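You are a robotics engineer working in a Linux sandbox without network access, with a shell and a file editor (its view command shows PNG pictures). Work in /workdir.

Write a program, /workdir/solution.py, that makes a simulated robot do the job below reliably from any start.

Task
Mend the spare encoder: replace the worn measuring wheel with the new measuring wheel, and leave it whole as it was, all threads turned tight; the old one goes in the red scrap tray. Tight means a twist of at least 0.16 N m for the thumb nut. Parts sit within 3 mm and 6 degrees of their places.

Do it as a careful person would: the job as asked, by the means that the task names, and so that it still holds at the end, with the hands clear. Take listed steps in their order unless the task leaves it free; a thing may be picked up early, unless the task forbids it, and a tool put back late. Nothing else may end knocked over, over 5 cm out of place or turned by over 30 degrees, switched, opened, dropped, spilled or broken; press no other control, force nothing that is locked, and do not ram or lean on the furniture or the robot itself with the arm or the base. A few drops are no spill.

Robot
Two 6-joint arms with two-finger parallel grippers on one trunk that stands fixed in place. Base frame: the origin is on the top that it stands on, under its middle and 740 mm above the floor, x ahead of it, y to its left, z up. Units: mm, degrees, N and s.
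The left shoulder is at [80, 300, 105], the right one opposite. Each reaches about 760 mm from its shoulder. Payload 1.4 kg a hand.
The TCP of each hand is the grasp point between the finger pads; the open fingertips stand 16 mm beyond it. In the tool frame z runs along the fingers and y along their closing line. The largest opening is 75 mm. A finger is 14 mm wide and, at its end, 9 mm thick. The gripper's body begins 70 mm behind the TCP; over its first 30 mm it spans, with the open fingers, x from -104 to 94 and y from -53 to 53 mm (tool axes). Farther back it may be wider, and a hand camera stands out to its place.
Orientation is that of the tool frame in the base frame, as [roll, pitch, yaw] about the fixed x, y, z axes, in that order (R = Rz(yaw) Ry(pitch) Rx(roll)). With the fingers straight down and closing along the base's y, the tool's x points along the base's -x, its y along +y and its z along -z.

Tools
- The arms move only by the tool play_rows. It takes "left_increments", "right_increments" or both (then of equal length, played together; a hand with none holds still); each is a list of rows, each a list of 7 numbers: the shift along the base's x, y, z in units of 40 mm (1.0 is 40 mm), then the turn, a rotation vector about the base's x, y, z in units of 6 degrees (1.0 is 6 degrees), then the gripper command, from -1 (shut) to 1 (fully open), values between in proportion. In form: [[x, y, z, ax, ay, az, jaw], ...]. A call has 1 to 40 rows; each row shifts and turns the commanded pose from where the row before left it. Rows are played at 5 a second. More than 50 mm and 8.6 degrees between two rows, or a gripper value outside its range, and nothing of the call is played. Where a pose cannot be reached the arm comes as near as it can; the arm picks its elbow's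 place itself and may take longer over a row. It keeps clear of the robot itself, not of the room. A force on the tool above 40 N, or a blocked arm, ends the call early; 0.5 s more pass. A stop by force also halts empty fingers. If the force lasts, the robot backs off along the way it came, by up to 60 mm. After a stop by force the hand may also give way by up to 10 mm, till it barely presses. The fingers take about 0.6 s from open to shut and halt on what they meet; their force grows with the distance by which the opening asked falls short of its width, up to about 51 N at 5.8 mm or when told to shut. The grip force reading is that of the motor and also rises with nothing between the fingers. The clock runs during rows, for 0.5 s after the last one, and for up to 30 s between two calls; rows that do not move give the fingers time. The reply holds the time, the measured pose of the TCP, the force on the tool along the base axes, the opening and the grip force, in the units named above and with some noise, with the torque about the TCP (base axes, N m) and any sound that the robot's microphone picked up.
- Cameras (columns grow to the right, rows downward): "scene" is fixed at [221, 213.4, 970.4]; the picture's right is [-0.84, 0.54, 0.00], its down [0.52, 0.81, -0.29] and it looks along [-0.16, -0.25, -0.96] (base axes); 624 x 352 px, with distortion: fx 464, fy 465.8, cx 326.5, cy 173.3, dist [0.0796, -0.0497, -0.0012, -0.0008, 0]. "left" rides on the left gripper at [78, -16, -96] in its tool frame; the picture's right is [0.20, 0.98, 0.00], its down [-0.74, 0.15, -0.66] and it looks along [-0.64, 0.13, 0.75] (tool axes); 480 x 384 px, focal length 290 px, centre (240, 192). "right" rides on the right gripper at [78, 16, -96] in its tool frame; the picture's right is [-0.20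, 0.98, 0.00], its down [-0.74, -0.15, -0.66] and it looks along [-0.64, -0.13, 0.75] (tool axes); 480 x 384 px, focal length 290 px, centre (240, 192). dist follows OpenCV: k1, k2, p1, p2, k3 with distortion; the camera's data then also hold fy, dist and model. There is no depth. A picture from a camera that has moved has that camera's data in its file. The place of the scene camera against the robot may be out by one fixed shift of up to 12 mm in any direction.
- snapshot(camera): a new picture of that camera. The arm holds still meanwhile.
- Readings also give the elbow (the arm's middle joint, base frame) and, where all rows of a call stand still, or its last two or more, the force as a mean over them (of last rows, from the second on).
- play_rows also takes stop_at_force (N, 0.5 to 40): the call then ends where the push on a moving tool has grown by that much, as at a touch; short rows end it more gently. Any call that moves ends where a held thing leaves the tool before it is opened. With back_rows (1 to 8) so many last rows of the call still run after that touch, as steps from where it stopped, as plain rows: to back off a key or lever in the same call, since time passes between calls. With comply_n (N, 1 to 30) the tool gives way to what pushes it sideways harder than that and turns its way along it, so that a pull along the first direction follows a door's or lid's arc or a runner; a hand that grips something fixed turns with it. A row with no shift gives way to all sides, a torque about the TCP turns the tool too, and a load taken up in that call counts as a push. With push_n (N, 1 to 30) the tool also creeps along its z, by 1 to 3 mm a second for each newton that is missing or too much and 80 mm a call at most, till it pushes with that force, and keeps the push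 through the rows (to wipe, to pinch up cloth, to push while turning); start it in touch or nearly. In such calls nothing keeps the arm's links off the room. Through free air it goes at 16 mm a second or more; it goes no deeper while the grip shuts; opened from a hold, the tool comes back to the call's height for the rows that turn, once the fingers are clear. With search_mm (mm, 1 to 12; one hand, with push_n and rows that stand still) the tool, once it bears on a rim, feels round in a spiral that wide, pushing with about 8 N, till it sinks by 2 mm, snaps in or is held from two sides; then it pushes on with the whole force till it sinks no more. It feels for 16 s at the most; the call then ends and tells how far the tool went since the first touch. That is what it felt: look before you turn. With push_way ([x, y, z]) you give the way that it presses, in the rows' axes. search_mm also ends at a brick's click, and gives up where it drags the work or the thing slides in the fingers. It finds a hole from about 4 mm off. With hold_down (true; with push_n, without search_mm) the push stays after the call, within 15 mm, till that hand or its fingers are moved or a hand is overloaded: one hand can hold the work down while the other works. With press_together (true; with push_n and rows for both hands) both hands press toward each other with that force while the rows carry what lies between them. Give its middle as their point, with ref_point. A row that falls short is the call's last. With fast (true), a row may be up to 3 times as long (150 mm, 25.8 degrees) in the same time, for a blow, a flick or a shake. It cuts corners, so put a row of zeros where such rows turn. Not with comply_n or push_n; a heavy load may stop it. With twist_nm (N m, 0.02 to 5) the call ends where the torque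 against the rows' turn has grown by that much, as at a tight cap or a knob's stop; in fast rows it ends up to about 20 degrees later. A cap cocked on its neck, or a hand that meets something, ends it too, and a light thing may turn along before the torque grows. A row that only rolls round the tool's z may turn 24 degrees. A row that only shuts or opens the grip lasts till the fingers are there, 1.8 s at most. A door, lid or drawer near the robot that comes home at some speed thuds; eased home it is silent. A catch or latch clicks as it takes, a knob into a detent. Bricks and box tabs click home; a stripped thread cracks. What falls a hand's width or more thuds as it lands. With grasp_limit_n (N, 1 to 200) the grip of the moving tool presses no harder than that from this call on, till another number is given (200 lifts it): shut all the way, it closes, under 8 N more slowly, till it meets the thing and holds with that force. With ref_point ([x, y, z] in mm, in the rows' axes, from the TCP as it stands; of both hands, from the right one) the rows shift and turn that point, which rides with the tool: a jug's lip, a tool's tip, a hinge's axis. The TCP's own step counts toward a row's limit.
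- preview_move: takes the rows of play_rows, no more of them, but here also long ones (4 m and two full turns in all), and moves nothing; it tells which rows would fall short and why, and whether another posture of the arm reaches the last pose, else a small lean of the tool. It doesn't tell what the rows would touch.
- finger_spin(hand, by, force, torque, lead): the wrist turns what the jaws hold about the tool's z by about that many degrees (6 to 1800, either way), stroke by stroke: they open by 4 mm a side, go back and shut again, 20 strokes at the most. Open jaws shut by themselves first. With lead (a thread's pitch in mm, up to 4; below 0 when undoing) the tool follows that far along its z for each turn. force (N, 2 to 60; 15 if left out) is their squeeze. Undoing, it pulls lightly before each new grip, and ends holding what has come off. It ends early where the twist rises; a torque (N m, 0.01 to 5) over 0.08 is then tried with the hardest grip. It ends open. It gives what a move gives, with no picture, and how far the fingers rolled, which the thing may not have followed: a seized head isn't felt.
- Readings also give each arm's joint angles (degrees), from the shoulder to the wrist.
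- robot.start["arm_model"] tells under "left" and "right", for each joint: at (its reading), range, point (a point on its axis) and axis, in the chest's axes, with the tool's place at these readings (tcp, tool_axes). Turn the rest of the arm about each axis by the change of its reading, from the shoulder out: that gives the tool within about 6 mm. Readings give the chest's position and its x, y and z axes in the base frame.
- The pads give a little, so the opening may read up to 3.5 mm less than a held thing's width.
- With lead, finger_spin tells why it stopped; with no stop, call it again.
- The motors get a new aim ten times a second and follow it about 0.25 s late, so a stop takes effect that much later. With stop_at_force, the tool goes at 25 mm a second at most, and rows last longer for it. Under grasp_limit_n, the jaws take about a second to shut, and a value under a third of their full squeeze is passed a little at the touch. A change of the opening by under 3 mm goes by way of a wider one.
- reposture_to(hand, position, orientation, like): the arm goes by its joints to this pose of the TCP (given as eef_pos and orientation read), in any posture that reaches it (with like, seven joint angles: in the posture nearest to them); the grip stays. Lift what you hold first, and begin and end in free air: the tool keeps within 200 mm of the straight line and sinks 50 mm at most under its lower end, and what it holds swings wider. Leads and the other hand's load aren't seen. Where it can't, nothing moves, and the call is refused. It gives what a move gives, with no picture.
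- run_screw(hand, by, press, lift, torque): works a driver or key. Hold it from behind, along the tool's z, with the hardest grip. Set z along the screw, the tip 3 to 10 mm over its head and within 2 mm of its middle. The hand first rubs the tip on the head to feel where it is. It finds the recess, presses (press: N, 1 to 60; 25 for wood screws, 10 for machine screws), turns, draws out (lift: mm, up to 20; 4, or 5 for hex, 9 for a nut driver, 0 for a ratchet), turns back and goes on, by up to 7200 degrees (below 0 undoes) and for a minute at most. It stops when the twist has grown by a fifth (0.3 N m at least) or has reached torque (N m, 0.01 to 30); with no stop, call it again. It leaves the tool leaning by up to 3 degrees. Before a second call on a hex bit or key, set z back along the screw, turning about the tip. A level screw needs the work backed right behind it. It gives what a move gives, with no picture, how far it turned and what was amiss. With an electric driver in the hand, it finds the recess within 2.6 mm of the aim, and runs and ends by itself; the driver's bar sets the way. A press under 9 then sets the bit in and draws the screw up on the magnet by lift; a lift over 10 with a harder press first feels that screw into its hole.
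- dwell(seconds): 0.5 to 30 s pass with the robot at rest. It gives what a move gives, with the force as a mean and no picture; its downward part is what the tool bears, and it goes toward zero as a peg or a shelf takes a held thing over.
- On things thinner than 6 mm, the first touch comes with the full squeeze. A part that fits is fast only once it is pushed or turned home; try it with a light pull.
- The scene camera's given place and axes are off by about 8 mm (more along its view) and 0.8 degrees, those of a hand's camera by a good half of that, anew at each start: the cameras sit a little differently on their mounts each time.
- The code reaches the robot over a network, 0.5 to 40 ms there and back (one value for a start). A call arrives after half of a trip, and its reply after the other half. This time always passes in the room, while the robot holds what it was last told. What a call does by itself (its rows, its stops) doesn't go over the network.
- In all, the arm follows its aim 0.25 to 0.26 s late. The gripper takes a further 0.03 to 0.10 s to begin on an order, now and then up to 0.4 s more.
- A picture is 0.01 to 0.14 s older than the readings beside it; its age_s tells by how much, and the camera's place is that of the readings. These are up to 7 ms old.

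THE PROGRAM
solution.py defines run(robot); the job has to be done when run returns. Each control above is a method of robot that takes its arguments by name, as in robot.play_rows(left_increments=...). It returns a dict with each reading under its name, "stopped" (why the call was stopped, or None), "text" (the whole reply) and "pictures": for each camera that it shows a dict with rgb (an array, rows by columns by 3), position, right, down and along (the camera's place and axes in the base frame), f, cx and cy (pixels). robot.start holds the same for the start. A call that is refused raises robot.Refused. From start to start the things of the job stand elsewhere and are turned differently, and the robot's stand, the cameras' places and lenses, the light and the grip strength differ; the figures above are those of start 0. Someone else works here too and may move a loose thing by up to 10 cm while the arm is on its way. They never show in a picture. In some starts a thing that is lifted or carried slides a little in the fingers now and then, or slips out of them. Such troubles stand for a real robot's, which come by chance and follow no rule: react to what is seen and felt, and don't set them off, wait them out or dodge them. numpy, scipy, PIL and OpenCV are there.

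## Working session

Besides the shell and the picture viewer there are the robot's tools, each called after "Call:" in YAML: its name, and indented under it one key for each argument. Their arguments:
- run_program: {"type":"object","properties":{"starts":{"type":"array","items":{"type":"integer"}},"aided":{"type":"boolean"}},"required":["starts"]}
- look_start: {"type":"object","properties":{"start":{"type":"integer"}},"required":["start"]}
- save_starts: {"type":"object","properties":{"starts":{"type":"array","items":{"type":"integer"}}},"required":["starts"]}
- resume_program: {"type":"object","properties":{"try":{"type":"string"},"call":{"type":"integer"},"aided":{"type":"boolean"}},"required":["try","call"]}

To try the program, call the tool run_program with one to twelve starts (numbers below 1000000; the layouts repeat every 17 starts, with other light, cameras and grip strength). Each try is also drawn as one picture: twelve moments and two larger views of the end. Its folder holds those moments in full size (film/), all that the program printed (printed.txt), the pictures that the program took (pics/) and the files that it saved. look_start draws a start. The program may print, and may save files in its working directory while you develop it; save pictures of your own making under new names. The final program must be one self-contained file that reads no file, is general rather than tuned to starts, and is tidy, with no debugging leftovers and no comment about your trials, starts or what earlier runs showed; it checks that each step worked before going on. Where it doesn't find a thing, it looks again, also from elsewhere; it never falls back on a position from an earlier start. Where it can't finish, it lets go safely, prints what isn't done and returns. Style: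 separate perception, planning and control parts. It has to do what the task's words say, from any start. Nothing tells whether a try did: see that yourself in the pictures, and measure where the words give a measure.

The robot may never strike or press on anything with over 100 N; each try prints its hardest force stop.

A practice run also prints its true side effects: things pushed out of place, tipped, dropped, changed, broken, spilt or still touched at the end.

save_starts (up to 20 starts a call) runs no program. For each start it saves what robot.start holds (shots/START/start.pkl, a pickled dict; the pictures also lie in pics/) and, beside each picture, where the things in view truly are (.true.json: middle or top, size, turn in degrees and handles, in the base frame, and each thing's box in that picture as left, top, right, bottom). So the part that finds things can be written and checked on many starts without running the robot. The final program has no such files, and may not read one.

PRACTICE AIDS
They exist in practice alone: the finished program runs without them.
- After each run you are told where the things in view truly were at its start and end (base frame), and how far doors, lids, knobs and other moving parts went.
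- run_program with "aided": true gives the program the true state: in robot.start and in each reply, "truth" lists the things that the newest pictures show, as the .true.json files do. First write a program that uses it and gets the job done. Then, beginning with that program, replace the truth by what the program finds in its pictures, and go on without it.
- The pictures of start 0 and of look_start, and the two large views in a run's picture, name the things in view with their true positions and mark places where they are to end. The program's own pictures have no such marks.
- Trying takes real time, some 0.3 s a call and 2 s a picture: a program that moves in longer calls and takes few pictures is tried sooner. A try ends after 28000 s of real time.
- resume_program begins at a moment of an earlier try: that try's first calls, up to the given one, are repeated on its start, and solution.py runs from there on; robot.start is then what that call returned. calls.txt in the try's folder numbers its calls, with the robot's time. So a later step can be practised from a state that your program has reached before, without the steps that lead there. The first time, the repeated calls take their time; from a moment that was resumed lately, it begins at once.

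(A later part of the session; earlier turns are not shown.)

```bash
cd /workdir && sed -n 1,420p src/z_job.py
```

```text
# =====================================================================================
# The job
# =====================================================================================

TRIES = 8
STROKE, MOST_STROKES = 120.0, 32
SNUG_TWIST, FINAL_TWIST = 0.15, 0.4     # both beyond what the joints' friction shows


class Job:
    def __init__(self, robot):
        self.robot = robot
        self.hands = [Hand(robot, "left"), Hand(robot, "right")]
        self.hand = self.fitter = self.hands[0]     # the one at work, and the one that takes the encoder apart
        self.layout = Layout({hand.side: hand.foot for hand in self.hands}, self.hand.rest)
        self.slant = 0.0                            # a step that is begun anew comes from another side

    # ----- moving

    def hands_for(self, place, wanted=None):
        """The hands, the better placed one first; the one that is wanted has a head start."""
        return sorted(self.hands, key=lambda hand: length(place - hand.foot) - 220 * (hand is wanted))

    def route(self, target, *onward):
        """A way to the target that the arm can follow, and on through the other poses, or None."""
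        hand = self.hand
        ways = self.layout.routes(hand.side, hand.tool, target, hand.hang + hand.droop)
        return next((way for way in ways if hand.reaches(*way, *onward)), None)

    def go(self, target):
        way = self.route(target)
        hitch = self.hand.travel(way) if way else "no way found"
        if hitch:
            raise Retry(f"the {self.hand.side} arm did not get through ({hitch})")

    def go_to_rest(self):
        rest = nudged(self.hand.rest, self.layout.origin)
        if length(place_of(self.hand.tool) - place_of(rest)) > 30:
            self.go(rest)

    def use(self, hand):
        """Put this hand to work, with the other one out of its way."""
        if hand is not self.hand:
            self.go_to_rest()
            self.hand = hand
            if not hand.error.any():
                hand.learn(nudged(hand.reading, self.layout.origin))
        return hand

    def withdraw(self):
        """Rise clear of everything, letting go of whatever is fast."""
        hand = self.hand
        if hand.asked_opening == SHUT and hand.opening > 10 and not hand.load:
            hand.grip(opening_for(hand.opening))
        if not hand.rise(self.layout.safe_height(place_of(hand.tool), hand.hang), speed=40) and hand.load:
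            if hand.carried[2, 3] < STUD_TOP and self.layout.from_axis(place_of(hand.carried)) < 10:
                hand.move(hand.tool)
                hand.release()
                self.withdraw()

    def natural_heading(self):
        return self.layout.outward(self.hand.side, self.layout.on_axis(0)) + self.slant

    def hover(self, tools, height):
        """Go to above the first of these poses that the arm can work at, and return it, or None."""
        for tool in tools[:40]:
            above, outward = raised(tool, height), direction(self.layout.outward(self.hand.side, place_of(tool)))
            if self.route(above, tool, nudged(tool, -6 * outward), nudged(tool, 6 * outward), raised(tool, -6)):
                print("hover", self.hand.side, place_of(tool), "heading", round(wrapped(heading_of(tool) - bearing(outward))), "lean", round(lean_of(tool)), "rank", [t is tool for t in tools].index(True))  # DEBUG
                self.go(above)
                return tool
        return None

    def hover_with_load(self, place, height):
        """Go to above a place; returns the tool's pose for laying the load down there."""
        hand = self.hand
        tool = self.hover(self.layout.put_downs(hand.side, hand.load, hand.hold, opening_for(hand.opening), place), height)
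        if tool is None:
            raise Retry(f"the {hand.side} arm finds no way to lay the {hand.load.name} down")
        return tool

    # ----- looking

    def scene_view(self):
        picture = Picture(self.robot.snapshot(camera="scene")["pictures"]["scene"])
        for hand in self.hands:
            for points in hand.outlines():
                picture.cover(carry(inverse(picture.stated_pose), points))
        return picture, picture.stated_pose

    def wide_views(self):
        """Pictures of the table with their cameras, from above and from the hands, as these turn to several sides."""
        self.go_to_rest()
        yield self.scene_view()
        for hand in [self.hand] if self.hand.load else self.hands:
            self.use(hand)
            yield hand.look(), hand.camera
            for swing in (0, 40, 80, 120):
                heading = -np.sign(hand.foot[1]) * swing
                lookout = tool_pose(self.layout.foot(hand.side) + 165 * direction(heading) + [0, 0, 135], heading)
                if self.route(lookout):
                    self.go(lookout)
                    yield hand.look(), hand.camera
                    yield self.scene_view()

    def spot(self, thing, picture, camera):
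        """Where a picture shows a thing lying on the table, or None."""
        hand, layout = self.hand, self.layout
        cover_solids(picture, camera, layout.encoder, encoder_solids(layout.stack))
        if hand.load:
            cover_solids(picture, camera, hand.carried, hand.load.solids)
        place = TopView(picture, camera, thing.height / 2).spot(thing.colour, thing.radius, layout.likelihood(thing, TopView.GRID))
        print("spot", thing.name, place)  # DEBUG
        return place

    def search(self, thing, *views):
        """Find a thing on the table, in these views or else in further ones."""
        for picture, camera in chain(views, self.wide_views()):
            place = self.spot(thing, picture, camera)
            if place is not None:
                self.layout.places[thing] = place
                return
        self.layout.ruled_out.clear()
        raise Retry(f"the {thing.name} is nowhere to be seen")

    def locate(self, part):
        """Find a part that is not where it was, on the spindle or on the table."""
        self.use(self.fitter)
        picture = self.visit_encoder(part)
        if part not in self.layout.places:
            self.search(part, (picture, self.hand.camera))

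    def calibrate(self, hand):
        """Find how the camera sits on a hand, against other backgrounds if need be."""
        picture = Picture(self.robot.start["pictures"][hand.side])
        for turn in (25, -25, 50):
            fit = find_mount(picture, hand.side, hand.opening)
            print("mount", fit.share, difference(hand.mount, fit.pose))  # DEBUG
            if fit.share > 0.8:
                hand.mount = fit.pose
                return
            hand.move(nudged(hand.rest, turn=(0, 0, -np.sign(hand.foot[1]) * turn)))
            picture = hand.look(with_fingers=True)
        raise Trouble(f"the {hand.side} camera does not make out its own fingers")

    def survey(self):
        for hand in self.hands:
            self.calibrate(hand)
        for picture, camera in self.wide_views():
            view = TopView(picture, camera, PLATE_TOP)
            plate = view.plate()
            if plate is not None:
                break
        else:
            raise Trouble("the encoder is nowhere to be seen")
        self.layout.settle_on(plate, view.room())
        print("encoder", place_of(plate))  # DEBUG
        self.fitter = min(self.hands, key=lambda hand: self.layout.from_axis(hand.foot))
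        for thing in (TRAY, NEW_WHEEL):
            self.search(thing, (picture, camera))

    def sight_load(self, picture):
        """Measure how the part sits in the fingers."""
        hand, part = self.hand, self.hand.load
        if abs(lean_of(stance_with(hand.hold))) < MOST_LEAN:
            fit = find_held(picture, hand.mount, part, hand.hold)
            print("held", part.name, round(fit.share, 2), fit.support, place_of(fit.pose), fit.pose[:2, 2] * 57.3)  # DEBUG
            if fit.share > 0.65:
                hand.hold = fit.pose
            if part.hex_bore:
                turned, contrast = find_bore(picture, hand.mount, hand.hold)
                print("bore in hand", round(difference(hand.hold, turned)[5], 1), round(contrast, 1))  # DEBUG
                if contrast > 14:
                    hand.hold = turned
        cover_solids(picture, hand.mount, hand.hold, part.solids)

    def sight_encoder(self, missing=None, least_support=40):
        """Correct the hand's pose by a look at the encoder, and see whether a missing part is on its spindle."""
        hand, layout = self.hand, self.layout
        picture = hand.look()
        if hand.load:
            self.sight_load(picture)
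        stacks = [layout.stack] + ([[(missing, missing.seat)]] if missing and missing.hex_bore and not layout.stack else [])
        fit = best_of(find_encoder(picture, hand.camera, layout.encoder, stack) for stack in stacks)
        if fit.share < 0.7 or fit.support < least_support:
            print("bad fix", round(fit.share, 2), fit.support)  # DEBUG
            raise Retry("the encoder was not made out")
        hand.learn(layout.encoder @ inverse(fit.pose) @ hand.tool)
        layout.origin = hand.error[:3] * [1, 1, 0]
        print("fix", hand.error, round(fit.share, 2), fit.support)  # DEBUG
        if missing:
            height = find_on_spindle(picture, hand.camera, layout.encoder, missing)
            if height is not None:
                layout.places[missing] = layout.on_axis(height)
        return picture

    def visit_encoder(self, missing=None):
        """Look at the encoder from above, and once more if the hand proves to be far from there."""
        for least_support in (20, 40):
            self.go(tool_pose(self.layout.on_axis(160), self.natural_heading(), 12))
            believed = self.hand.tool
            picture = self.sight_encoder(missing, least_support)
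            if length(difference(believed, self.hand.tool)[:2]) < 15:
                break
        return picture

    def give_up_place(self, part, picture):
        """A part is not where it was thought to be; the picture may show it elsewhere."""
        self.layout.ruled_out.append(self.layout.places.pop(part))
        place = self.spot(part, picture, self.hand.camera)
        if place is not None:
            self.layout.places[part] = place
        raise Retry(f"the {part.name} is not where it was")

    def sight_on_table(self, part, expected, span):
        """Measure the pose of a loose part within span pixels of where it is expected."""
        picture, camera = self.hand.look(), self.hand.camera
        if is_upright(expected):
            fit, least_share = find_part(picture, camera, part, expected, (10, 10, 4, 1.5, 1.5), span), 0.6
        else:
            cover_solids(picture, camera, self.layout.encoder, encoder_solids(self.layout.stack))
            fit, least_share = find_outline(picture, camera, part, expected, span + 10), 0.42
        print("table", part.name, part.footing(fit.pose), round(tilt_of(fit.pose)), round(bearing(fit.pose[:3, 2])), round(fit.share, 2), round(fit.support))  # DEBUG
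        if fit.share < least_share:
            self.give_up_place(part, picture)
        self.layout.ruled_out.clear()
        self.layout.places[part] = part.footing(fit.pose)
        return picture, pose(place_of(fit.pose)) if is_upright(expected) else fit.pose

    def study(self, part):
        """Look from two sides at a part that may lie any way up; returns its pose, or None if it is out of reach."""
        hand, layout, views = self.hand, self.layout, []
        hand.asked_opening = FULL_OPENING
        for _ in range(4):
            place = layout.places[part]
            tools = [tool for tool in layout.grips(hand.side, part, pose(place))
                     if not views or abs(wrapped(heading_of(tool) - heading_of(hand.tool))) > 40]
            if len(views) == 2 or self.hover(tools, 2 * part.radius + 25) is None:
                break
            picture = hand.look()
            seen = self.spot(part, picture, hand.camera)
            if seen is not None and not views:
                layout.places[part] = seen
            if length(layout.places[part] - place) < 25:
                views.append((picture, hand.camera))
        if not views:
            return None
        found = find_lying(views, part, layout.places[part])
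        if found is None:
            self.give_up_place(part, views[-1][0])
        return pose(place_of(found)) if is_upright(found) else found

    # ----- taking and putting

    def lower_round(self, part, grip, floor=-np.inf):
        """Bring the open fingers down round a part; by feel, if they must come close to what it lies on."""
        hand = self.hand
        hand.lower(grip, grip[2, 3] - 3.5 * (lowest_tip(grip) < floor + 3), step=6)
        miss = difference(hand.tool, grip)
        print("miss", miss, round(hand.surplus, 1))  # DEBUG
        hand.ease_off()
        if length(miss[:2]) > 4 or miss[2] < -4:
            raise Retry(f"the fingers did not get down to the {part.name}")

    def hover_to_take(self, part, found, height, flat=None):
        self.hand.asked_opening = opening_for(part.width_when(found))
        return self.hover(self.layout.grips(self.hand.side, part, found, flat), height)

    def take_from_table(self, part, wanted):
        layout = self.layout
        for hand in self.hands_for(layout.places[part], wanted):
            self.use(hand)
            expected = self.study(part) if part in layout.tumbled else pose(layout.places[part])
            grip = None if expected is None else self.hover_to_take(part, expected, 50)
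            if grip is not None:
                break
        else:
            layout.ruled_out.append(layout.places.pop(part))
            raise Retry(f"what looks like the {part.name} lies out of reach")
        picture, found = self.sight_on_table(part, expected, 50)
        flat = bearing(find_bore(picture, hand.camera, found)[0][:3, 0]) if part.hex_bore and is_upright(found) else None
        better = self.hover_to_take(part, found, 40, flat)
        grip = nudged(grip, part.middle(found) - part.middle(expected)) if better is None else better
        hand.lower(grip, grip[2, 3] + 17, step=12)
        shift = part.middle(self.sight_on_table(part, found, 14)[1]) - part.middle(found)
        grip, found = nudged(grip, shift), nudged(found, shift)
        self.lower_round(part, grip, part.lowest(found))
        del layout.places[part]
        hand.grasp(part, found @ pose(turn=(0, 0, bearing(hand.tool[:3, 1] @ found[:3, :3]))))
        hand.rise(grip[2, 3] + 20)
        self.sight_load(hand.look())

    def reach_for_seated(self, part, heading):
        hand, layout = self.hand, self.layout
        hand.asked_opening = opening_for(part.grip_width)
        self.visit_encoder()
        grip = tool_at(layout.places[part], heading, stance_for(part, part.grip_lean))
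        hand.move(raised(grip, layout.safe_height(place_of(grip), FINGER_REACH) - grip[2, 3]))
        hand.lower(grip, grip[2, 3] + 18, step=12)
        self.sight_encoder()
        self.lower_round(part, grip)
        return grip

    def lift_off(self, part):
        hand, layout = self.hand, self.layout
        self.reach_for_seated(part, square_heading(self.natural_heading(), layout.shaft_flat))
        hand.grasp(part, pose(layout.places.pop(part), (0, 0, layout.shaft_flat)))
        self.lift_clear()

    def lift_clear(self):
        hand = self.hand
        if not hand.rise(STUD_TOP + 6 + hand.hang, speed=30):
            raise Retry(f"the {hand.load.name} does not come off the spindle")

    def take(self, part, hand):
        """Get a part into this hand, in the grip that suits the work on the encoder."""
        if self.layout.on_spindle(part):
            self.use(hand)
            return self.unscrew() if part is NUT else self.lift_off(part)
        for _ in range(6):
            self.take_from_table(part, hand)
            if self.hand is hand and self.grip_is_true():
                return None
            self.lay_aside(hand)
        raise Retry(f"the {part.name} does not sit well in the fingers")

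    def grip_is_true(self):
        hand, stance = self.hand, stance_with(self.hand.hold)
        if hand.load is WORN_WHEEL:
            return abs(wrapped(lean_of(stance), 180)) < 25
        askew = difference(stance_for(hand.load, hand.load.grip_lean), stance)
        return length(askew[3:]) < 10 and length(askew[:3]) < 7

    def set_down(self, tool):
        """Lower the load at this pose of the tool until it is borne, and let go; returns the load's pose."""
        hand, part, layout = self.hand, self.hand.load, self.layout
        hand.lower(tool, tool[2, 3] + 20, step=15)
        if not hand.lower(tool, tool[2, 3] - 15, step=5):
            raise Retry(f"nothing bears the {part.name}")
        laid = hand.carried
        print("set down", part.footing(laid), round(tilt_of(laid)))  # DEBUG
        layout.places[part] = part.footing(laid) * [1, 1, 0]
        layout.tumbled = layout.tumbled | {part} if tilt_of(laid) > 15 else layout.tumbled - {part}
        hand.ease_off()
        hand.release()
        hand.rise(hand.height + 30)
        return laid

    def lay_aside(self, next_hand):
        """Lay what is held on the table, where that hand can take it."""
        self.set_down(self.hover_with_load(self.layout.parking_place(self.hand.side, next_hand.side), 30))

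    def put_in_tray(self):
        hand, part, layout = self.hand, self.hand.load, self.layout
        for _ in range(5):
            expected = layout.places[TRAY]
            tool = self.hover_with_load(expected + [0, 0, TRAY.floor], 85)
            picture = hand.look()
            self.sight_load(picture)
            self.search(TRAY, (picture, hand.camera))
            if length(layout.places[TRAY] - expected) < 12 and length((place_of(hand.tool) - expected)[:2]) < 40:
                way_up = pose(turn=(180 * (tilt_of(self.set_down(nudged(tool, layout.places[TRAY] - expected))) > 90), 0, 0))
                picture, _ = self.sight_on_table(part, part.set_on(layout.places[part] + [0, 0, TRAY.floor], way_up), 30)
                return self.search(TRAY, (picture, hand.camera))
        raise Retry("the tray's place stays uncertain")

    # ----- work on the spindle

    def pose_on_axis(self, height, heading):
        """The tool's pose, near this heading, that holds the load upright on the encoder's axis."""
        hand = self.hand
        angle = heading - heading_of(hand.tool) + bearing(hand.carried[:3, 0])
        if hand.load.hex_bore:
            angle += wrapped(self.layout.shaft_flat - angle, 60)
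        return pose(self.layout.on_axis(height), (0, 0, angle)) @ inverse(hand.hold)

    def bring_over_stud(self, heading):
        """Line the load up just above the stud; returns the tool's pose there."""
        hand = self.hand
        self.go(self.pose_on_axis(STUD_TOP + 12 + hand.droop, heading))
        for look in range(2):
            self.sight_encoder()
            if not self.grip_is_true():
                raise Retry(f"the {hand.load.name} has slid in the fingers")
            line = self.pose_on_axis(STUD_TOP + 5, heading_of(hand.tool))
            hand.lower(line, line[2, 3], step=4)
        print("miss", difference(hand.tool, line))  # DEBUG
        hand.settle(line, 1.2, 1.5)
        return line

    def slide_on(self):
        hand, part = self.hand, self.hand.load
        line, gaps = self.bring_over_stud(self.natural_heading()), []
        for _ in range(8):
            hand.lower(line, part.seat + hand.hang - 6, gain=0.5)
            gaps.append(hand.carried[2, 3] - part.seat)
            print("gap", round(gaps[-1], 1), difference(hand.tool, line))  # DEBUG
            stalled = sum(gap < gaps[-1] + 1 for gap in gaps[:-1])
            if stalled > 2 or self.layout.from_axis(place_of(hand.carried)) > 7:
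                break
            if gaps[-1] < (4.5 if stalled else 1.5):
                return self.let_go_on_spindle(part)
            if stalled == 2 and part.hex_bore and hand.carried[2, 3] < SHAFT_TOP + 4:
                hand.roll_till_it_sinks()
                line = nudged(line, turn=(0, 0, heading_of(hand.tool) - heading_of(line)), pivot=self.layout.on_axis(0))
            else:
                hand.wiggle(3, 5, 1.5)
        raise Retry(f"the {part.name} does not go down the spindle")

    def let_go_on_spindle(self, part):
        if self.hand.load:
            self.hand.release()
        self.withdraw()
        self.layout.places.pop(part, None)
        self.visit_encoder(part)
        if not self.layout.seated(part):
            raise Retry(f"the {part.name} does not sit in its place")
```

```bash
cd /workdir && sed -n 420,540p src/z_job.py; cat src/c_models.py
```

```text
    def unscrew(self):
        hand = self.hand
        grip = self.reach_for_seated(NUT, self.natural_heading() - STROKE / 2)
        hand.grip(SHUT)
        lead = difference(grip, hand.aim)
        del self.layout.places[NUT]
        for _ in range(MOST_STROKES):
            hand.move(*hand.turning(STROKE))
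            if hand.comes_up():
                hand.load, hand.hold = NUT, inverse(stance_for(NUT, NUT.grip_lean))
                return self.lift_clear()
            grip = raised(grip, PITCH * STROKE / 360)
            lead = hand.regrip(grip, lead, opening_for(NUT.grip_width))
        raise Retry("the thumb nut does not come off")

    def start_thread(self, heading):
        """Press the nut on the stud and turn it until a light pull no longer lifts it."""
        hand = self.hand
        for _ in range(4):
            line = self.bring_over_stud(heading)
            hand.lower(line, NUT.seat + hand.hang, step=3, gain=0.4)
            print("nut at", place_of(hand.carried) - self.layout.on_axis(0))  # DEBUG
            hand.move(*hand.turning(-STROKE))
            print("nut at", place_of(hand.carried) - self.layout.on_axis(0))  # DEBUG
            hand.relax()
            if not hand.comes_up():
                hand.load = None
                return
            self.lift_clear()
        raise Retry("the thumb nut does not take the thread")

    def screw_on(self):
        hand, heading = self.hand, self.natural_heading() + STROKE / 2
        self.start_thread(heading)
        stance = stance_for(NUT, NUT.grip_lean)
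        grip, lead = tool_at(self.layout.on_axis(THREAD_START), heading, stance), np.zeros(6)
        for stroke in range(MOST_STROKES):
            lead = hand.regrip(grip, lead, opening_for(NUT.grip_width))
            if hand.move(*hand.turning(-STROKE), twist_nm=SNUG_TWIST):
                hand.regrip(nudged(grip, turn=(0, 0, -40)), lead, opening_for(NUT.grip_width))
                before = heading_of(hand.tool)  # DEBUG
                hitch = hand.move(*hand.turning(-70, 2), twist_nm=FINAL_TWIST)
                print("final", stroke, hitch, before - heading_of(hand.tool))  # DEBUG
                if hitch and "torque" in hitch:
                    return self.let_go_on_spindle(NUT)
            grip = raised(grip, -min(PITCH * STROKE / 360, grip[2, 3] - NUT.seat - stance[2, 3]))
        raise Retry("the thumb nut does not come tight")

    # ----- the steps, each of which can begin from wherever its part is

    def take_off(self, part):
        if self.layout.from_axis(self.layout.places[part]) < 80:
            self.take(part, self.fitter)
            self.lay_aside(self.fitter)

    def scrap(self, part):
        if not self.layout.in_tray(part):
            self.take(part, self.hands_for(self.layout.places[TRAY])[0])
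            self.put_in_tray()
        if not self.layout.in_tray(part):
            raise Retry(f"the {part.name} is not in the tray")

    def fit(self, part):
        if not self.layout.seated(part):
            self.take(part, self.fitter)
            self.slide_on()

    def fasten(self, part):
        self.take(part, self.fitter)
        self.screw_on()

    def free_hand(self):
        self.withdraw()
        if self.hand.load:
            self.lay_aside(self.fitter)

    def persist(self, step, part):
        for attempt in range(TRIES):
            self.slant = (0, 15, -15)[attempt % 3]
            try:
                if attempt:
                    self.free_hand()
                if attempt > 2:
                    self.go_to_rest()
                if part not in self.layout.places:
                    self.locate(part)
                return step(part)
            except Retry as reason:
                print(f"Setback: {reason}.")
                self.layout.tumbled.add(part)
        raise Trouble(f"it failed {TRIES} times")

    def clear_off(self):
        """Leave the hands empty and away from the work, as far as that can be done."""
        for action in (self.free_hand, self.go_to_rest):
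            try:
                action()
            except (Retry, Trouble, self.robot.Refused) as reason:
                print(f"The {self.hand.side} hand could not be cleared: {reason}.")


def run(robot):
    job = Job(robot)
    steps = [("take off", job.take_off, NUT), ("take off", job.take_off, WASHER), ("scrap", job.scrap, WORN_WHEEL),
             ("fit", job.fit, NEW_WHEEL), ("refit", job.fit, WASHER), ("tighten", job.fasten, NUT)]
    try:
        job.survey()
        while steps:
            job.persist(*steps[0][1:])
            steps.pop(0)
    except (Retry, Trouble, robot.Refused) as reason:
        print(f"Stopped: {reason}.  Not done:", "; ".join(f"{verb} the {part.name}" for verb, _, part in steps))
    job.clear_off()
    if not steps:
        print("Done: the new wheel is on, the thumb nut is tight and the worn wheel is in the tray.")
# =====================================================================================
# Perception: the shapes of the fingers, the encoder and its parts
# =====================================================================================

@dataclass(frozen=True)
class Part:
    """A turned part.  Its frame lies in the middle of its underside."""
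    name: str
    colour: str
    solids: tuple           # upright cylinders: radius, foot, top
    rings: tuple            # circles that show sharply from above: radius, height, side, channel, sign
    outline: tuple          # cylinders whose outlines show from any side: radius, foot, top, channel, sign
    hollows: tuple          # dark circles on its ends: radius, height, channel
    tilts: tuple            # at which it can rest on a flat top
    seat: float             # height of its underside on the encoder
    tip_height: float       # of the fingertips above its underside, in the usual grip
    grip_width: float
    grip_lean: float = 0.0  # leaning fingers let the arm reach higher
    hex_bore: bool = False
    either_way_up: bool = False

    @property
    def radius(self):
        return max(solid[0] for solid in self.solids)

    @property
    def height(self):
        return self.solids[-1][2]

    @property
    def tipping_angle(self):
        """The tilt from which it still falls back on its underside."""
        return float(np.degrees(np.arctan2(self.solids[0][0], self.height / 2)))

    def width_when(self, place):
        """A part that is more on its side than upright is gripped where it is widest."""
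        return self.grip_width if tilt_of(place) < 45 else 2 * self.radius

    def middle(self, place):
        return carry(place, (0, 0, self.height / 2))

    def lowest(self, place):
        return min(carry(place, cylinder_points(*solid))[:, 2].min() for solid in self.solids)

    def footing(self, place):
        """The spot under its middle on the level that bears it."""
        return np.r_[self.middle(place)[:2], self.lowest(place)]

    def set_on(self, place, attitude):
        """The pose, turned like this one, in which the part rests on a place."""
        return nudged(attitude, place - self.footing(attitude))


@dataclass(frozen=True)
class Tray:
    name: str = "scrap tray"
    colour: str = "red"
    radius: float = 62.0
    height: float = 28.0
    floor: float = 4.0


TRAY = Tray()
NEW_WHEEL = Part("new wheel", "steel", solids=((31.5, 0.0, 12.0), (12.0, 12.0, 24.0)),
                 rings=((26.4, 11.9, "all", "light", 1), (30.4, 9.6, "near", "light", -1), (31.4, 4.8, "near", "light", 1)),
                 outline=((29.8, 0.2, 11.8, "light", 0), (11.8, 13.2, 23.7, "light", 0)),
                 hollows=((26.4, 11.9, "light"), (6.3, 24.0, "light"), (6.3, 0.0, "light")), tilts=(0, 90, 180),
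                 seat=66.0, tip_height=13.1, grip_width=24.0, grip_lean=8.0, hex_bore=True)
WORN_WHEEL = replace(NEW_WHEEL, name="worn wheel", colour="dull", rings=NEW_WHEEL.rings[:1], either_way_up=True)
WASHER = Part("washer", "brass", solids=((15.0, 0.0, 10.0),),
              rings=((14.55, 9.2, "far", "gold", -1), (14.55, 0.7, "near", "gold", -1)),
              outline=((14.1, 0.3, 9.7, "gold", -1),), hollows=((4.3, 0.0, "light"), (4.3, 10.0, "light")),
              tilts=(0, 90), seat=90.0, tip_height=1.3, grip_width=29.0, either_way_up=True)
NUT = Part("thumb nut", "black", solids=((10.0, 0.0, 8.0), (16.5, 8.0, 21.0)),
           rings=((15.5, 20.9, "far", "light", 1), (15.9, 8.1, "near", "light", 1)),
           outline=((8.8, 0.2, 6.0, "shade", 1), (15.7, 8.3, 20.8, "shade", 1)), hollows=((4.0, 0.0, "shade"),),
           tilts=(0, 39, 90, 180), seat=100.0, tip_height=6.0, grip_width=33.5)
BORE_APOTHEM = 6.0

FOOT_PLATE_HALF = (33.0, 100.0)        # of the plate under each arm
PLATE_HALF, PLATE_TOP = (47.6, 59.6), 10.0
PLATE_SCREWS = [(38.1 * i, 50.1 * k) for i in (-1, 1) for k in (-1, 1)]
ENCODER_SOLIDS = ((37.0, 10.0, 22.0), (29.0, 22.0, 57.0), (10.0, 57.0, 66.0), (7.0, 66.0, 89.0), (4.0, 89.0, 110.0))
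SHAFT_TOP, STUD_TOP = 89.0, 110.0
THREAD_START, PITCH = 107.0, 1.25      # where the nut's underside stands once it has taken the thread

# A finger's outline as its camera sees it, in tool axes, y counted outwards from its pad.
FINGER_OUTLINE = np.array([[-57.3, 2.7, -44.7], [-7.6, -0.37, 12.06], [5.2, 0.22, 15.83],
                           [6.7, 2.58, 15.14], [6.75, 7.46, -12.42], [6.9, 20.3, -43.4]])
FINGER_REACH, PAD_MIDDLE = 16.0, 10.0


def designed_mount(side):
    """The hand camera's pose in the tool frame, as designed."""
    k = 1 if side == "left" else -1
    return pose_from_axes((78.25, -16.2 * k, -96.0), (0.2032 * k, 0.9791, 0.001),
                          (-0.7385, 0.153 * k, -0.6566), (-0.643, 0.1335 * k, 0.7543))


def finger_outlines(opening):
    return [FINGER_OUTLINE * [1, side, 1] + [0, side * opening / 2, 0] for side in (-1, 1)]


def finger_model(opening):
    edges = []
    for side, corners in zip((-1, 1), finger_outlines(opening)):
        outwards = [(0, -side, 0), (0, -side, 0), (0, 0, 1), (0, side, 0), (0, side, 0)]
        edges += [line_edge(corners[k], corners[k + 1], outwards[k], count, "light", 1, 0.3 if k == 2 else 0.15)
                  for k, count in enumerate((14, 5, 3, 7, 10))]
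    return lambda eye: edges


def bore_edges():
    corners = direction(np.arange(-30.0, 331, 60)) * BORE_APOTHEM / np.cos(np.pi / 6) + [0, 0, NEW_WHEEL.height]
    return [line_edge(corners[k], corners[k + 1], direction(60.0 * k), 5, "light", 1, 0.2) for k in range(6)]


def unhidden(edges, eye, solids):
    return [edge.only(~behind_cylinders(edge.points, eye, solids)) for edge in edges]


def encoder_solids(stack):
    """The cylinders of the encoder and of the (part, height) pairs on its spindle."""
    return [*ENCODER_SOLIDS, *((radius, foot + height, top + height)
                               for part, height in stack for radius, foot, top in part.solids)]


def part_model(part, others=()):
    return lambda eye: unhidden([ring_edge(eye, *ring) for ring in part.rings], eye, [*part.solids, *others])


def outline_model(part):
    """A part as it shows from any side."""
    def model(eye):
        edges = [edge for cylinder in part.outline for edge in outline_edges(eye, *cylinder)]
        edges += [ring_edge(eye, radius, height, "all", channel, 1, int(1.5 * radius) + 10)
                  for radius, height, channel in part.hollows
                  if (eye[2] - height) * (1 if height else -1) > 0.25 * length(eye)]
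        return unhidden(edges, eye, part.solids)
    return model


def encoder_model(stack):
    """The encoder with these (part, height) pairs on its spindle."""
    def model(eye):
        edges = [ring_edge(eye, 36.8, 21.9, "far", "blue", 1), ring_edge(eye, 36.5, 10.5, "near", "blue", 1)]
        for axis, sign in ((0, 1), (0, -1), (1, 1), (1, -1)):
            outward, along = np.eye(3)[axis] * sign, np.eye(3)[1 - axis] * PLATE_HALF[1 - axis]
            middle = outward * PLATE_HALF[axis] + [0, 0, 2.9 if eye[axis] * sign > PLATE_HALF[axis] else 8.4]
            edges.append(line_edge(middle - along, middle + along, outward, 24, "blue", -1, 0.05))
        edges += [ring_edge(eye, 4.75, 12.6, "all", "blue", 1, 8, screw) for screw in PLATE_SCREWS]
        if stack:
            wheel, height = stack[0]
            edges += [ring_edge(eye, radius, level + height, *kind) for radius, level, *kind in wheel.rings[:2]]
        else:
            edges.append(ring_edge(eye, 10.2, 65.5, "near", "light", -1, 32))
        return unhidden(edges, eye, encoder_solids(stack))
    return model


def cover_fingers(picture, mount, opening):
    for corners in finger_outlines(opening):
        root = corners[[0, 5]] + [0, 0, -25]
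        picture.cover(carry(inverse(mount), corners[:5]))
        picture.cover(carry(inverse(mount), np.vstack([corners[[0, 4, 5]], root])))
    picture.covered[int(0.83 * picture.size[1]):] = True


def cover_solids(picture, camera, place, solids):
    for solid in solids:
        picture.cover(carry(inverse(camera) @ place, cylinder_points(*solid)))


def find_mount(picture, side, opening):
    """The hand camera's true pose in the tool frame, from where it sees the open fingers."""
    camera, model = designed_mount(side), finger_model(opening)
    picture.covered[int(0.83 * picture.size[1]):] = True
    fits = []
    for depth in (-10, 0, 10):
        start = swing_onto_edges(picture, camera, model, pose(camera[:3, 2] * depth), 24)
        fits.append(fit_model(picture, camera, model, start, (5, 3, 5, 0.35, 0.35, 0.35), (12, 8, 5, 3, 2, 1.5),
                              np.eye(4), place_of(camera)))
    best = best_of(fits)
    return Fit(inverse(best.pose) @ camera, best.share, best.support)


def best_of(fits):
    return max(fits, key=lambda fit: fit.support)


def find_encoder(picture, camera, expected, stack):
    """Fit the encoder near where it is expected or, failing that, in a ring of places round there."""
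    model = encoder_model(stack)

    def near(place, span):
        def fit(start, reaches):
            return fit_model(picture, camera, model, start, (12, 12, 12, 3, 3, 4), reaches, place, place_of(camera))

        coarse = best_of(fit(start, (14, 10, 6, 4, 2.5, 1.5, 1.5))
                         for start in (place, swing_onto_edges(picture, camera, model, place, span)))
        # The wheel's rings are easily taken for one another, which tilts the fit.
        starts = [place] + [nudged(coarse.pose, turn=tilt * camera[:3, 0]) for tilt in (-2, 2)]
        return best_of([coarse] + [fit(start, (3, 2, 1.5, 1.5)) for start in starts])

    fit = near(expected, 60)
    if fit.share > 0.8:
        return fit
    return best_of([fit] + [near(nudged(expected, 27 * direction(angle)), 30) for angle in np.arange(0.0, 360, 45)])


def find_part(picture, camera, part, expected, doubt, span):
    """Fit a part's rings, starting within span pixels of where it is expected."""
    model = part_model(part)
    starts = [expected, swing_onto_edges(picture, camera, model, expected, span, 1.5)]
    return best_of(fit_model(picture, camera, model, start, (*doubt, 0.01), (6, 4, 3, 2, 1.5), expected)
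                   for start in starts)


def find_outline(picture, camera, part, expected, span, turn_doubt=4):
    """Fit a part's outline near where it is expected; the support counts clear edges less the missing ones."""
    model, eye, middle = outline_model(part), place_of(camera), part.middle(expected)
    sight = part.middle(swing_onto_edges(picture, camera, model, expected, span, 2.0)) - eye
    seen_at = eye + sight * (middle[2] - eye[2]) / sight[2]
    start = nudged(expected, seen_at - middle)
    found = fit_model(picture, camera, model, start, (12, 12, 9, *[turn_doubt] * 3), (8, 5, 3, 2), start, seen_at).pose
    clearness = agreement(picture, camera, model, found, 1.2, 0.3)
    return Fit(found, clearness.sum() / max(len(clearness), 1), (clearness - 0.3).sum())


def find_lying(views, part, place):
    """Pose of a part that lies any way up near a place, or None; the (picture, camera) views are taken in turn."""
    def oddness(found):
        """Parts mostly lie on the flat, in one of their resting attitudes."""
        unsteady = min(abs(tilt_of(found) - tilt) for tilt in part.tilts)
        return np.interp(unsteady, (6, 14), (0, 4)) + np.interp(part.lowest(found) - place[2], (-20, -8, 6, 30), (8, 0, 0, 4))

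    turns = [(0, 0, 0), (0, 180, 0)] + [tilt * direction(angle) for tilt in (35, 65, 90, 120, 150)
                                        for angle in np.arange(0.0, 360, 30 if tilt == 90 else 45)]
    guesses = [(0.0, part.set_on(place, pose(turn=turn))) for turn in turns]
    for count, view in enumerate(views):
        fits = [(score, find_outline(*view, part, found, *((24, 4) if count else (44, 15)))) for score, found in guesses]
        guesses = sorted(((score + fit.support - oddness(fit.pose), fit.pose) for score, fit in fits),
                         key=lambda guess: -guess[0])[:12]
        print("lying", part.name, [(round(s), round(tilt_of(f)), round(bearing(f[:3, 2]))) for s, f in guesses[:7]], part.footing(guesses[0][1]), [round(f.share, 2) for _, f in fits if f.pose is guesses[0][1]])  # DEBUG
        if guesses[0][0] < 7 * (count + 1):
            return None
    found = guesses[0][1]
    same_both_ways = len(part.solids) == 1
    return found @ pose((0, 0, part.height), (180, 0, 0)) if same_both_ways and tilt_of(found) > 90 else found


def find_held(picture, mount, part, hold):
    """A part's pose in the tool frame; it may have slid or swung between the pads."""
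    def fit(swing, span):
        expected = nudged(hold, turn=(0, swing, 0), pivot=(0, 0, PAD_MIDDLE))
        model = part_model(part)
        return best_of(fit_model(picture, mount, model, start, (3, 0.7, 2, 1.5, 5, 0.01), (6, 4, 3, 2, 1.5), expected,
                                 (0, 0, PAD_MIDDLE))
                       for start in (expected, swing_onto_edges(picture, mount, model, expected, span, 1.5)))

    steady = fit(0, 16)
    return steady if steady.share > 0.8 else best_of([steady] + [fit(swing, 24) for swing in (-40, -26, -13, 13, 26, 40)])


def find_on_spindle(picture, camera, encoder, part):
    """The height at which a part sits on the encoder's spindle, or None."""
    heights = np.arange(part.seat, STUD_TOP + 1, 3.0)
    fit = best_of(fit_model(picture, camera, part_model(part, [(4.0, 0.0, STUD_TOP - height)]), raised(encoder, height),
                            (0.5, 0.5, 3, 0.5, 0.5, 0.01), (4, 2.5, 1.5)) for height in heights)
    print("spindle", part.name, difference(raised(encoder, part.seat), fit.pose), round(fit.share, 2), fit.support)  # DEBUG
    return max(fit.pose[2, 3], part.seat) if fit.share > 0.55 else None


def find_bore(picture, camera, place):
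    """A wheel's pose turned so that its x points at a flat of the bore, and how clearly that shows."""
    def model(eye):
        return bore_edges()

    def contrast(fit):
        return agreement(picture, camera, model, fit.pose, 0.4, 0.5).sum()

    fits = [fit_model(picture, camera, model, place @ pose(turn=(0, 0, angle)), (0.7, 0.7, 0.7, 0.01, 0.01, 15),
                      (3, 2, 1.5, 1.2)) for angle in (-20, 0, 20)]
    best = max(fits, key=contrast)
    return nudged(place, turn=(0, 0, difference(place, best.pose)[5])), contrast(best)
```

```bash
cd /workdir && cat dev/tail.py dev/inject.py dev/build.sh dev/binj.sh dev/dbg.sh dev/at.py; ls runs | tail -30; nproc
```

```text
# ---------------- development only ----------------
import pickle as _pickle, time as _time
np.set_printoptions(precision=1, suppress=True, linewidth=170)
class _Rec:
    def __init__(s, robot):
        s.r = robot; s.start = robot.start; s.log = [('start', {}, robot.start)]; s.Refused = robot.Refused; s.out = open('trace.txt', 'w')
    def __getattr__(s, n):
        f = getattr(s.r, n)
        def g(**k):
            import sys
            o = f(**k); s.log.append((n, k, o)); names = []; fr = sys._getframe(1)
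            while fr and fr.f_code.co_name != 'run': names.append(fr.f_code.co_name); fr = fr.f_back
            line = f"{len(s.log)-1} {'<'.join(x for x in names if x not in ('play', 'move', '_job'))[:48]} "
            if 'left_eef_pos' in o:
                h = 'right' if 'right_increments' in k or k.get('hand') == 'right' else 'left'
                rows = k.get(h + '_increments'); d = np.sum(rows, 0)[:6] * [40, 40, 40, 6, 6, 6] if rows else ''
                line += f"t{o['t']} {h[0]} d{d} p{o[h+'_eef_pos']} o{o[h+'_orientation']} F{o[h+'_wrist_force']} Mz{o[h+'_moment'][2]} w{o[h+'_grip_width']} g{o[h+'_grasp_force']} "
                line += ' | '.join(l for l in o['text'].split('\n') if not l.startswith(('left_', 'right_', 'chest', 't:', 'left joints', 'right joints')))
            elif n == 'snapshot':
                t = o.get('truth') or []; t = t['things'] if isinstance(t, dict) else t
                line += k['camera'] + ' ' + '; '.join(f"{x['name'][:5]} {[int(v) for v in x['centre']]} y{x['yaw']:.0f} t{x['tilt']}" for x in t if 'centre' in x and 'tray' not in x['name'])
            else: line += o['text'][:200]
            print(line, file=s.out, flush=True)
            return o
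        return g
_job = run
def run(robot):
    import builtins
    rec = _Rec(robot); t0 = _time.time(); plain = builtins.print
    def both(*a, **k):
        if 'file' in k or str(a[0])[0].isupper(): plain(*a, **k)
        if 'file' not in k: plain('##', *a, file=rec.out, flush=True)
    globals()['print'] = both
    try: _job(rec)
    finally:
        _pickle.dump(rec.log, open('log.pkl', 'wb')); print('real time', round(_time.time() - t0))

# practice drops: the fingers are opened on the way
import random as _random
_travel = Hand.travel; _plan = {}
def _dropping_travel(self, route):
    if not _plan:
        _random.seed(int(self.robot.start['pictures']['scene']['rgb'].sum()))
        _plan['x'] = 0
        for p in _random.sample([NUT, WASHER, WORN_WHEEL, NEW_WHEEL, NUT], N_DROPS): _plan[p] = [_random.choice((0, 0, 1)), _random.random() < TILTED]
        print('Plan', {getattr(p, 'name', p): v for p, v in _plan.items()})
    if self.load in _plan and length(place_of(route[-1]) - place_of(self.tool)) > 60:
        _plan[self.load][0] -= 1
        if _plan[self.load][0] == -1:
            self.lag = None; steps = self._steps(route, 150); k = _random.randint(1, len(steps) - 1)
            if _plan[self.load][1]:
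                k = max(range(len(steps)), key=lambda i: -abs(length(place_of(steps[i][0])[:2] - (150, 30)) - 90))
                self.play(steps[:k + 1]); h = bearing(place_of(self.tool) - self.foot)
                self.move(tool_pose(place_of(self.tool) * [1, 1, 0] + [0, 0, 150], h, 20), tool_pose(place_of(self.tool) * [1, 1, 0] + [0, 0, 150], h, _random.uniform(45, 90)))
                part, self.load = self.load, None; self.grip(75); self.robot.dwell(seconds=2)
                self.move(tool_pose(place_of(self.tool), h, 15)); self.load = part; print('Drop tilted', part.name); self.grip(SHUT)
            else:
                part, self.load = self.load, None; print('Drop', part.name, place_of(steps[k][0]))
                self.play(steps[:k] + [(s, self.opening + 14) for s, _ in steps[k:k + 2]]); self.robot.dwell(seconds=1); self.load = part; self.grip(SHUT)
    return _travel(self, route)
Hand.travel = _dropping_travel
#!/bin/bash
# build.sh [final]
cd /workdir
if [ "$1" = final ]; then cat src/[a-z]_*.py | grep -v "# DEBUG" > solution.py; else cat src/[a-z]_*.py dev/tail.py > solution.py; fi
python3 -m py_compile solution.py && wc -l solution.py
#!/bin/bash
cd /workdir; dev/build.sh >/dev/null; echo "N_DROPS, TILTED = $1, $2" >> solution.py; cat dev/inject.py >> solution.py; python3 -m py_compile solution.py && wc -l solution.py
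#!/bin/bash
# dbg.sh RUN [from-pattern] : debug lines with the number of the call before them
awk '/^[0-9]/{n=$1} /^##/{print n, substr($0,4,200)}' /workdir/runs/$1/trace.txt | grep -v "rise \|mount\|^[0-9]* fix"
"""at.py run idx idx ... : montage of the snapshots with these log indices"""
import sys,pickle,numpy as np,cv2
L=pickle.load(open(f'/workdir/runs/{sys.argv[1]}/log.pkl','rb')); tiles=[]
for a in sys.argv[2:]:
    p=a.split(':'); i=int(p[0]); n,k,o=L[i]; im=o['pictures'][k['camera']]['rgb']
    if len(p)>1:
        cx,cy,h=map(int,p[1].split(',')); s=400/(2*h)
        im=cv2.warpAffine(np.ascontiguousarray(im),np.array([[s,0,-(cx-h)*s],[0,s,-(cy-h)*s]]),(400,400),flags=cv2.INTER_CUBIC)
    t=np.zeros((400,480,3),np.uint8); 
    if im.shape[1]>480: im=cv2.resize(im,(480,int(480*im.shape[0]/im.shape[1])))
    t[:im.shape[0],:im.shape[1]]=im; cv2.putText(t,a,(3,14),0,0.5,(0,255,0)); tiles.append(t)
c=3 if len(tiles)>2 else len(tiles)
while len(tiles)%c: tiles.append(tiles[0]*0)
cv2.imwrite('/workdir/dev/v.png',np.vstack([np.hstack(tiles[i:i+c]) for i in range(0,len(tiles),c)])[:,:,::-1])
019_start118
019_start119
019_start7
020_start114
021_start200
021_start201
021_start202
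021_start203
021_start204
021_start205
021_start206
021_start207
021_start208
021_start209
021_start210
021_start211
022_start220
022_start221
022_start222
022_start223
022_start224
022_start225
022_start226
022_start227
022_start228
022_start229
022_start230
022_start231
023_start228
024_start228
2
```

```bash
cd /workdir && for s in 226 229; do echo "=== $s"; cat runs/022_start$s/printed.txt | head -40; done; dev/dbg.sh 022_start226 | tail -60 | cut -c1-170
```

```text
=== 226
Plan {'x': 0, 'worn wheel': [1, False], 'new wheel': [0, True]}
Setback: the new wheel is not where it was.
Drop tilted new wheel
Setback: the new wheel slipped out of the fingers.
Setback: the new wheel is not where it was.
Setback: the right arm did not get through (no way found).
Setback: the right arm did not get through (no way found).
Setback: the right arm did not get through (no way found).
Setback: the right arm did not get through (no way found).
Setback: the right arm did not get through (no way found).
Stopped: it failed 8 times.  Not done: fit the new wheel; refit the washer; tighten the thumb nut
The right hand could not be cleared: the right arm did not get through (no way found).
=== 229
Plan {'x': 0, 'new wheel': [0, False], 'washer': [1, False]}
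Setback: the washer slipped out of the fingers.
Setback: the worn wheel slipped out of the fingers.
Setback: the right arm did not get through (stopped in row 9 (right hand): the force on the tool passed its limit at 47 N (the readings are from after the stop); the commanded pose is now the measured one).
Drop new wheel [ 85.5  71.6 160.4]
Setback: the new wheel slipped out of the fingers.
Setback: the right arm did not get through (out of reach).
Setback: the new wheel is not where it was.
Setback: what looks like the new wheel lies out of reach.
Setback: what looks like the new wheel lies out of reach.
Setback: the new wheel is not where it was.
Setback: the right arm did not get through (no way found).
Setback: the right arm did not get through (no way found).
Stopped: it failed 8 times.  Not done: fit the new wheel; refit the washer; tighten the thumb nut
The right hand could not be cleared: the right arm did not get through (no way found).
1 encoder [126.  22.   0.]
1 spot scrap tray [ 232.7 -133.1    0. ]
1 spot new wheel [139.5 159.5   0. ]
2 Plan {'x': 0, 'worn wheel': [1, False], 'new wheel': [0, True]}
11 miss [-0.7  0.1  1.7 -0.3  0.1  0.2] 0.0
106 hover left [238. 100.  22.] heading 0 lean 0 rank 0
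115 set down [238.5  99.1  -3.8] 0
135 miss [-0.4  0.1 -0.4 -0.  -0.1 -0.1] 0.4
139 hover left [262.4  17.5  16.4] heading 0 lean 0 rank 0
148 set down [262.2  19.   -2.4] 0
170 miss [-0.  -0.4  0.5  0.3  0.2  0.1] 0.0
173 hover right [ 231.9 -133.9   33.5] heading 0 lean 8 rank 0
176 held worn wheel 1.0 33 [ 2.9 -0.1 29.3] [-7.8 -0. ]
176 bore in hand -0.6 16.5
176 spot scrap tray [ 231.1 -126.7    0. ]
187 set down [ 230.9 -126.1    1.6] 0
196 table worn wheel [ 230.4 -127.6    1.7] 1 130 1.0 48
196 spot scrap tray [ 234.9 -125.3    0. ]
199 hover left [139.8 160.9  29.9] heading -45 lean 8 rank 0
202 table new wheel [141.1 156.9   0.3] 0 81 0.06 5
202 spot new wheel [187. 178.   0.]
202 Setback: the new wheel is not where it was.
217 hover left [185.6 178.3  29.9] heading 30 lean 8 rank 1
220 spot new wheel [190.1 179.8   0. ]
235 hover left [190.  181.2  29.9] heading -45 lean 8 rank 1
238 spot new wheel [190.3 180.3   0. ]
238 lying new wheel [(81, 1, -43), (71, 2, -159), (20, 165, 179), (20, 165, 175), (19, 166, 173), (18, 165, 168), (18, 98, -1)] [193.2 179.6  -0.8] [np.float64(0.77)]
238 lying new wheel [(163, 1, -48), (152, 1, -51), (34, 175, 113), (29, 171, 162), (28, 16, 151), (28, 164, 113), (26, 166, 129)] [191.1 178.    0. ] [np.float64(0.77)]
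253 hover left [189.6 178.4  30.5] heading 30 lean 8 rank 1
256 table new wheel [193.  178.8  -0.6] 1 -58 0.94 81
257 hover left [191.5 179.3  29.9] heading 30 lean 8 rank 0
263 table new wheel [192.9 179.   -0.8] 0 -77 0.88 73
266 miss [ 0.5 -0.6  0.5  0.   0.1 -0.1] 0.0
270 held new wheel 0.94 67 [ 1.5  0.3 29.2] [-7.4 -0.6]
270 bore in hand -1.5 21.8
276 Drop tilted new wheel
277 Setback: the new wheel slipped out of the fingers.
280 spindle new wheel [ 0.1  0.   8.6 -0.   0.   0. ] 0.14 12
280 spot new wheel [ -68.7 -147.2    0. ]
397 hover right [ -69.9 -147.8   29.9] heading -105 lean 8 rank 8
402 spot new wheel None
403 hover right [ -67.7 -148.2   29.9] heading 0 lean 8 rank 0
406 spot new wheel None
406 lying new wheel [(3, 69, 0), (-3, 69, 0), (-6, 108, -180), (-9, 110, -178), (-15, 132, 176), (-15, 110, 180), (-18, 97, 86)] [ -80.3 -170.5   -3. ] [np.float64(0.38)]
406 spot new wheel None
406 Setback: the new wheel is not where it was.
420 Setback: the right arm did not get through (no way found).
434 Setback: the right arm did not get through (no way found).
448 Setback: the right arm did not get through (no way found).
462 Setback: the right arm did not get through (no way found).
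476 Setback: the right arm did not get through (no way found).
476 Stopped: it failed 8 times.  Not done: fit the new wheel; refit the washer; tighten the thumb nut
490 The right hand could not be cleared: the right arm did not get through (no way found).
490 real time 705
```

```bash
cd /workdir && grep -E "^(27[4-9]|28[0-3]|39[7-9]|40[0-9]|41[0-9]) " runs/022_start226/trace.txt | cut -c1-420; python3 dev/at.py 022_start226 280 402 406
```

```text
274 grip<_dropping_travel<go<bring_over_stud<slide_o t346.6 l d[0. 0. 0. 0. 0. 0.] p[169.8, 105.6, 144.6] o[-177.8, 69.8, 123.7] F[-1.9, 0.5, 1.0] Mz0.04 w75.1 g0.0 heard: thud
275 _dropping_travel<go<bring_over_stud<slide_on<fit t349.1 l d p[169.9, 105.6, 144.5] o[-177.8, 69.8, 123.7] F[-2.3, -0.4, 0.3] Mz0.03 w75.1 g0.1 
276 _dropping_travel<go<bring_over_stud<slide_on<fit t351.1 l d[-4.  -2.2 -8.1 44.5 27.8 -0.8] p[166.7, 103.4, 135.0] o[-179.3, 17.8, 121.6] F[-2.2, 3.9, -5.0] Mz0.05 w75.1 g0.0 
277 grip<_dropping_travel<go<bring_over_stud<slide_o t352.4 l d[0. 0. 0. 0. 0. 0.] p[166.7, 103.3, 135.0] o[-179.4, 17.7, 121.6] F[0.4, 1.8, -1.4] Mz-0.02 w0.0 g43.7 
278 reaches<<genexpr><route<go<visit_encoder<locate< every row is in reach
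279 travel<_dropping_travel<go<visit_encoder<locate< t354.2 l d[-46.6 -84.2  18.1   2.8   0.5 -31. ] p[121.9, 18.6, 153.7] o[179.9, 15.2, 91.3] F[-0.5, 3.6, -2.6] Mz0.05 w0.0 g43.7 
280 look<sight_encoder<visit_encoder<locate<persist left new m [218, 84, 12] y-96 t0; clamp [265, 26, 5] y-76 t0; thumb [258, 110, 11] y-8 t0; worn  [240, -124, 16] y-108 t0
281 reaches<<genexpr><route<go<go_to_rest<use<take_f every row is in reach
282 travel<_dropping_travel<go<go_to_rest<use<take_f t365.0 l d[183.  274.3 -36.5   2.1  12.5  89.1] p[300.2, 292.9, 116.2] o[-178.8, 2.2, 179.0] F[-4.3, -2.3, -3.7] Mz-0.02 w0.0 g44.1 
283 reaches<<genexpr><route<hover<study<take_from_ta right hand would fall short: row 13, 14, 15, 16, 17, 18, 19, 20, 21, 22 (row 13: the arm would meet the robot's body; short by 10.0 mm and 3.0 degrees; another posture of the arm reaches the last pose
397 reaches<<genexpr><route<hover<study<take_from_ta every row is in reach
398 reaches<<genexpr><route<go<hover<study<take_from right hand would fall short: row 16, 17 (row 16: the arm would meet the robot's body; short by 5.0 mm and 0.0 degrees; another posture of the arm reaches the last pose)
399 reaches<<genexpr><route<go<hover<study<take_from right hand would fall short: row 14, 15, 16, 17, 18 (row 14: the arm would meet the robot's body; short by 7.0 mm and 2.0 degrees; another posture of the arm reaches the last pose)
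400 reaches<<genexpr><route<go<hover<study<take_from every row is in reach
401 travel<_dropping_travel<go<hover<study<take_from t377.0 r d[-364.5  147.4   -7.8   -5.2   -6.9   25.8] p[-59.4, -148.4, 120.1] o[-178.0, 4.9, -148.4] F[2.1, -1.7, -1.5] Mz0.06 w74.5 g0.0 the right forearm leant on something, up to 8 N
402 look<study<take_from_table<take<fit<persist right new m [218, 84, 12] y-96 t0; clamp [265, 26, 5] y-76 t0; thumb [258, 110, 11] y-8 t0; worn  [240, -124, 16] y-108 t0
403 reaches<<genexpr><route<hover<study<take_from_ta every row is in reach
404 reaches<<genexpr><route<go<hover<study<take_from every row is in reach
405 travel<_dropping_travel<go<hover<study<take_from t381.5 r d[  2.2  -0.4  -0.    2.8   6.8 104.7] p[-55.1, -151.9, 117.4] o[176.6, 5.6, -45.0] F[1.1, 0.6, -1.5] Mz-0.08 w74.5 g0.1 
406 look<study<take_from_table<take<fit<persist right new m [218, 84, 12] y-96 t0; clamp [265, 26, 5] y-76 t0; thumb [258, 110, 11] y-8 t0; worn  [240, -124, 16] y-108 t0
407 reaches<<genexpr><route<go<go_to_rest<persist right hand would fall short: row 2, 3, 4, 5, 6, 7, 8, 9, 10, 11, 15, 16, 17, 18 (row 2: the arm would meet the robot's body; short by 10.0 mm and 3.0 degrees; another posture of the arm reaches the la
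408 reaches<<genexpr><route<go<go_to_rest<persist right hand would fall short: row 2, 3, 4, 5, 6, 7, 8, 9, 10, 11, 12, 13 (row 2: the arm would meet the robot's body; short by 119.0 mm and 35.0 degrees; another posture of the arm reaches the last pos
409 reaches<<genexpr><route<go<go_to_rest<persist right hand would fall short: row 6, 7, 8, 9, 10, 11, 12, 13, 14, 15, 16, 17, 18, 19 (row 6: the arm would meet the robot's body; short by 10.0 mm and 3.0 degrees; another posture of the arm reaches th
410 reaches<<genexpr><route<go<go_to_rest<persist right hand would fall short: row 2, 3, 4, 5, 6, 7, 8, 9, 10, 11, 15, 16, 17, 18 (row 2: the arm would meet the robot's body; short by 10.0 mm and 3.0 degrees; another posture of the arm reaches the la
411 reaches<<genexpr><route<go<go_to_rest<persist right hand would fall short: row 2, 3, 4, 5, 6, 7, 8, 9, 10, 11, 15, 16, 17, 18 (row 2: the arm would meet the robot's body; short by 10.0 mm and 3.0 degrees; another posture of the arm reaches the la
412 reaches<<genexpr><route<go<go_to_rest<persist right hand would fall short: row 2, 3, 4, 5, 6, 7, 8, 9, 10, 11, 12, 13 (row 2: the arm would meet the robot's body; short by 119.0 mm and 35.0 degrees; another posture of the arm reaches the last pos
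413 reaches<<genexpr><route<go<go_to_rest<persist right hand would fall short: row 6, 7, 8, 9, 10, 11, 12, 13, 14, 15, 16, 17, 18, 19 (row 6: the arm would meet the robot's body; short by 10.0 mm and 3.0 degrees; another posture of the arm reaches th
414 reaches<<genexpr><route<go<go_to_rest<persist right hand would fall short: row 2, 3, 4, 5, 6, 7, 8, 9, 10, 11, 12, 13, 14, 15, 16, 17, 18, 19 (row 2: the arm would meet the robot's body; short by 15.0 mm and 4.0 degrees; another posture of the ar
415 reaches<<genexpr><route<go<go_to_rest<persist right hand would fall short: row 2, 3, 4, 5, 6, 7, 8, 9, 10, 11, 12, 13, 14, 15, 16, 17, 18, 19 (row 2: the arm would meet the robot's body; short by 130.0 mm and 39.0 degrees; another posture of the 
416 reaches<<genexpr><route<go<go_to_rest<persist right hand would fall short: row 6, 7, 8, 9, 10, 11, 12, 13, 14, 15, 16, 17, 18, 19 (row 6: the arm would meet the robot's body; short by 11.0 mm and 3.0 degrees; another posture of the arm reaches th
417 reaches<<genexpr><route<go<go_to_rest<persist right hand would fall short: row 2, 3, 4, 5, 6, 7, 8, 9, 10, 11, 12, 13, 14, 15, 16, 17, 18, 19 (row 2: the arm would meet the robot's body; short by 15.0 mm and 4.0 degrees; another posture of the ar
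418 reaches<<genexpr><route<go<go_to_rest<persist right hand would fall short: row 2, 3, 4, 5, 6, 7, 8, 9, 10, 11, 12, 13, 14, 15, 16, 17, 18, 19 (row 2: the arm would meet the robot's body; short by 15.0 mm and 4.0 degrees; another posture of the ar
419 reaches<<genexpr><route<go<go_to_rest<persist right hand would fall short: row 2, 3, 4, 5, 6, 7, 8, 9, 10, 11, 12, 13, 14, 15, 16, 17, 18, 19 (row 2: the arm would meet the robot's body; short by 130.0 mm and 39.0 degrees; another posture of the 
```

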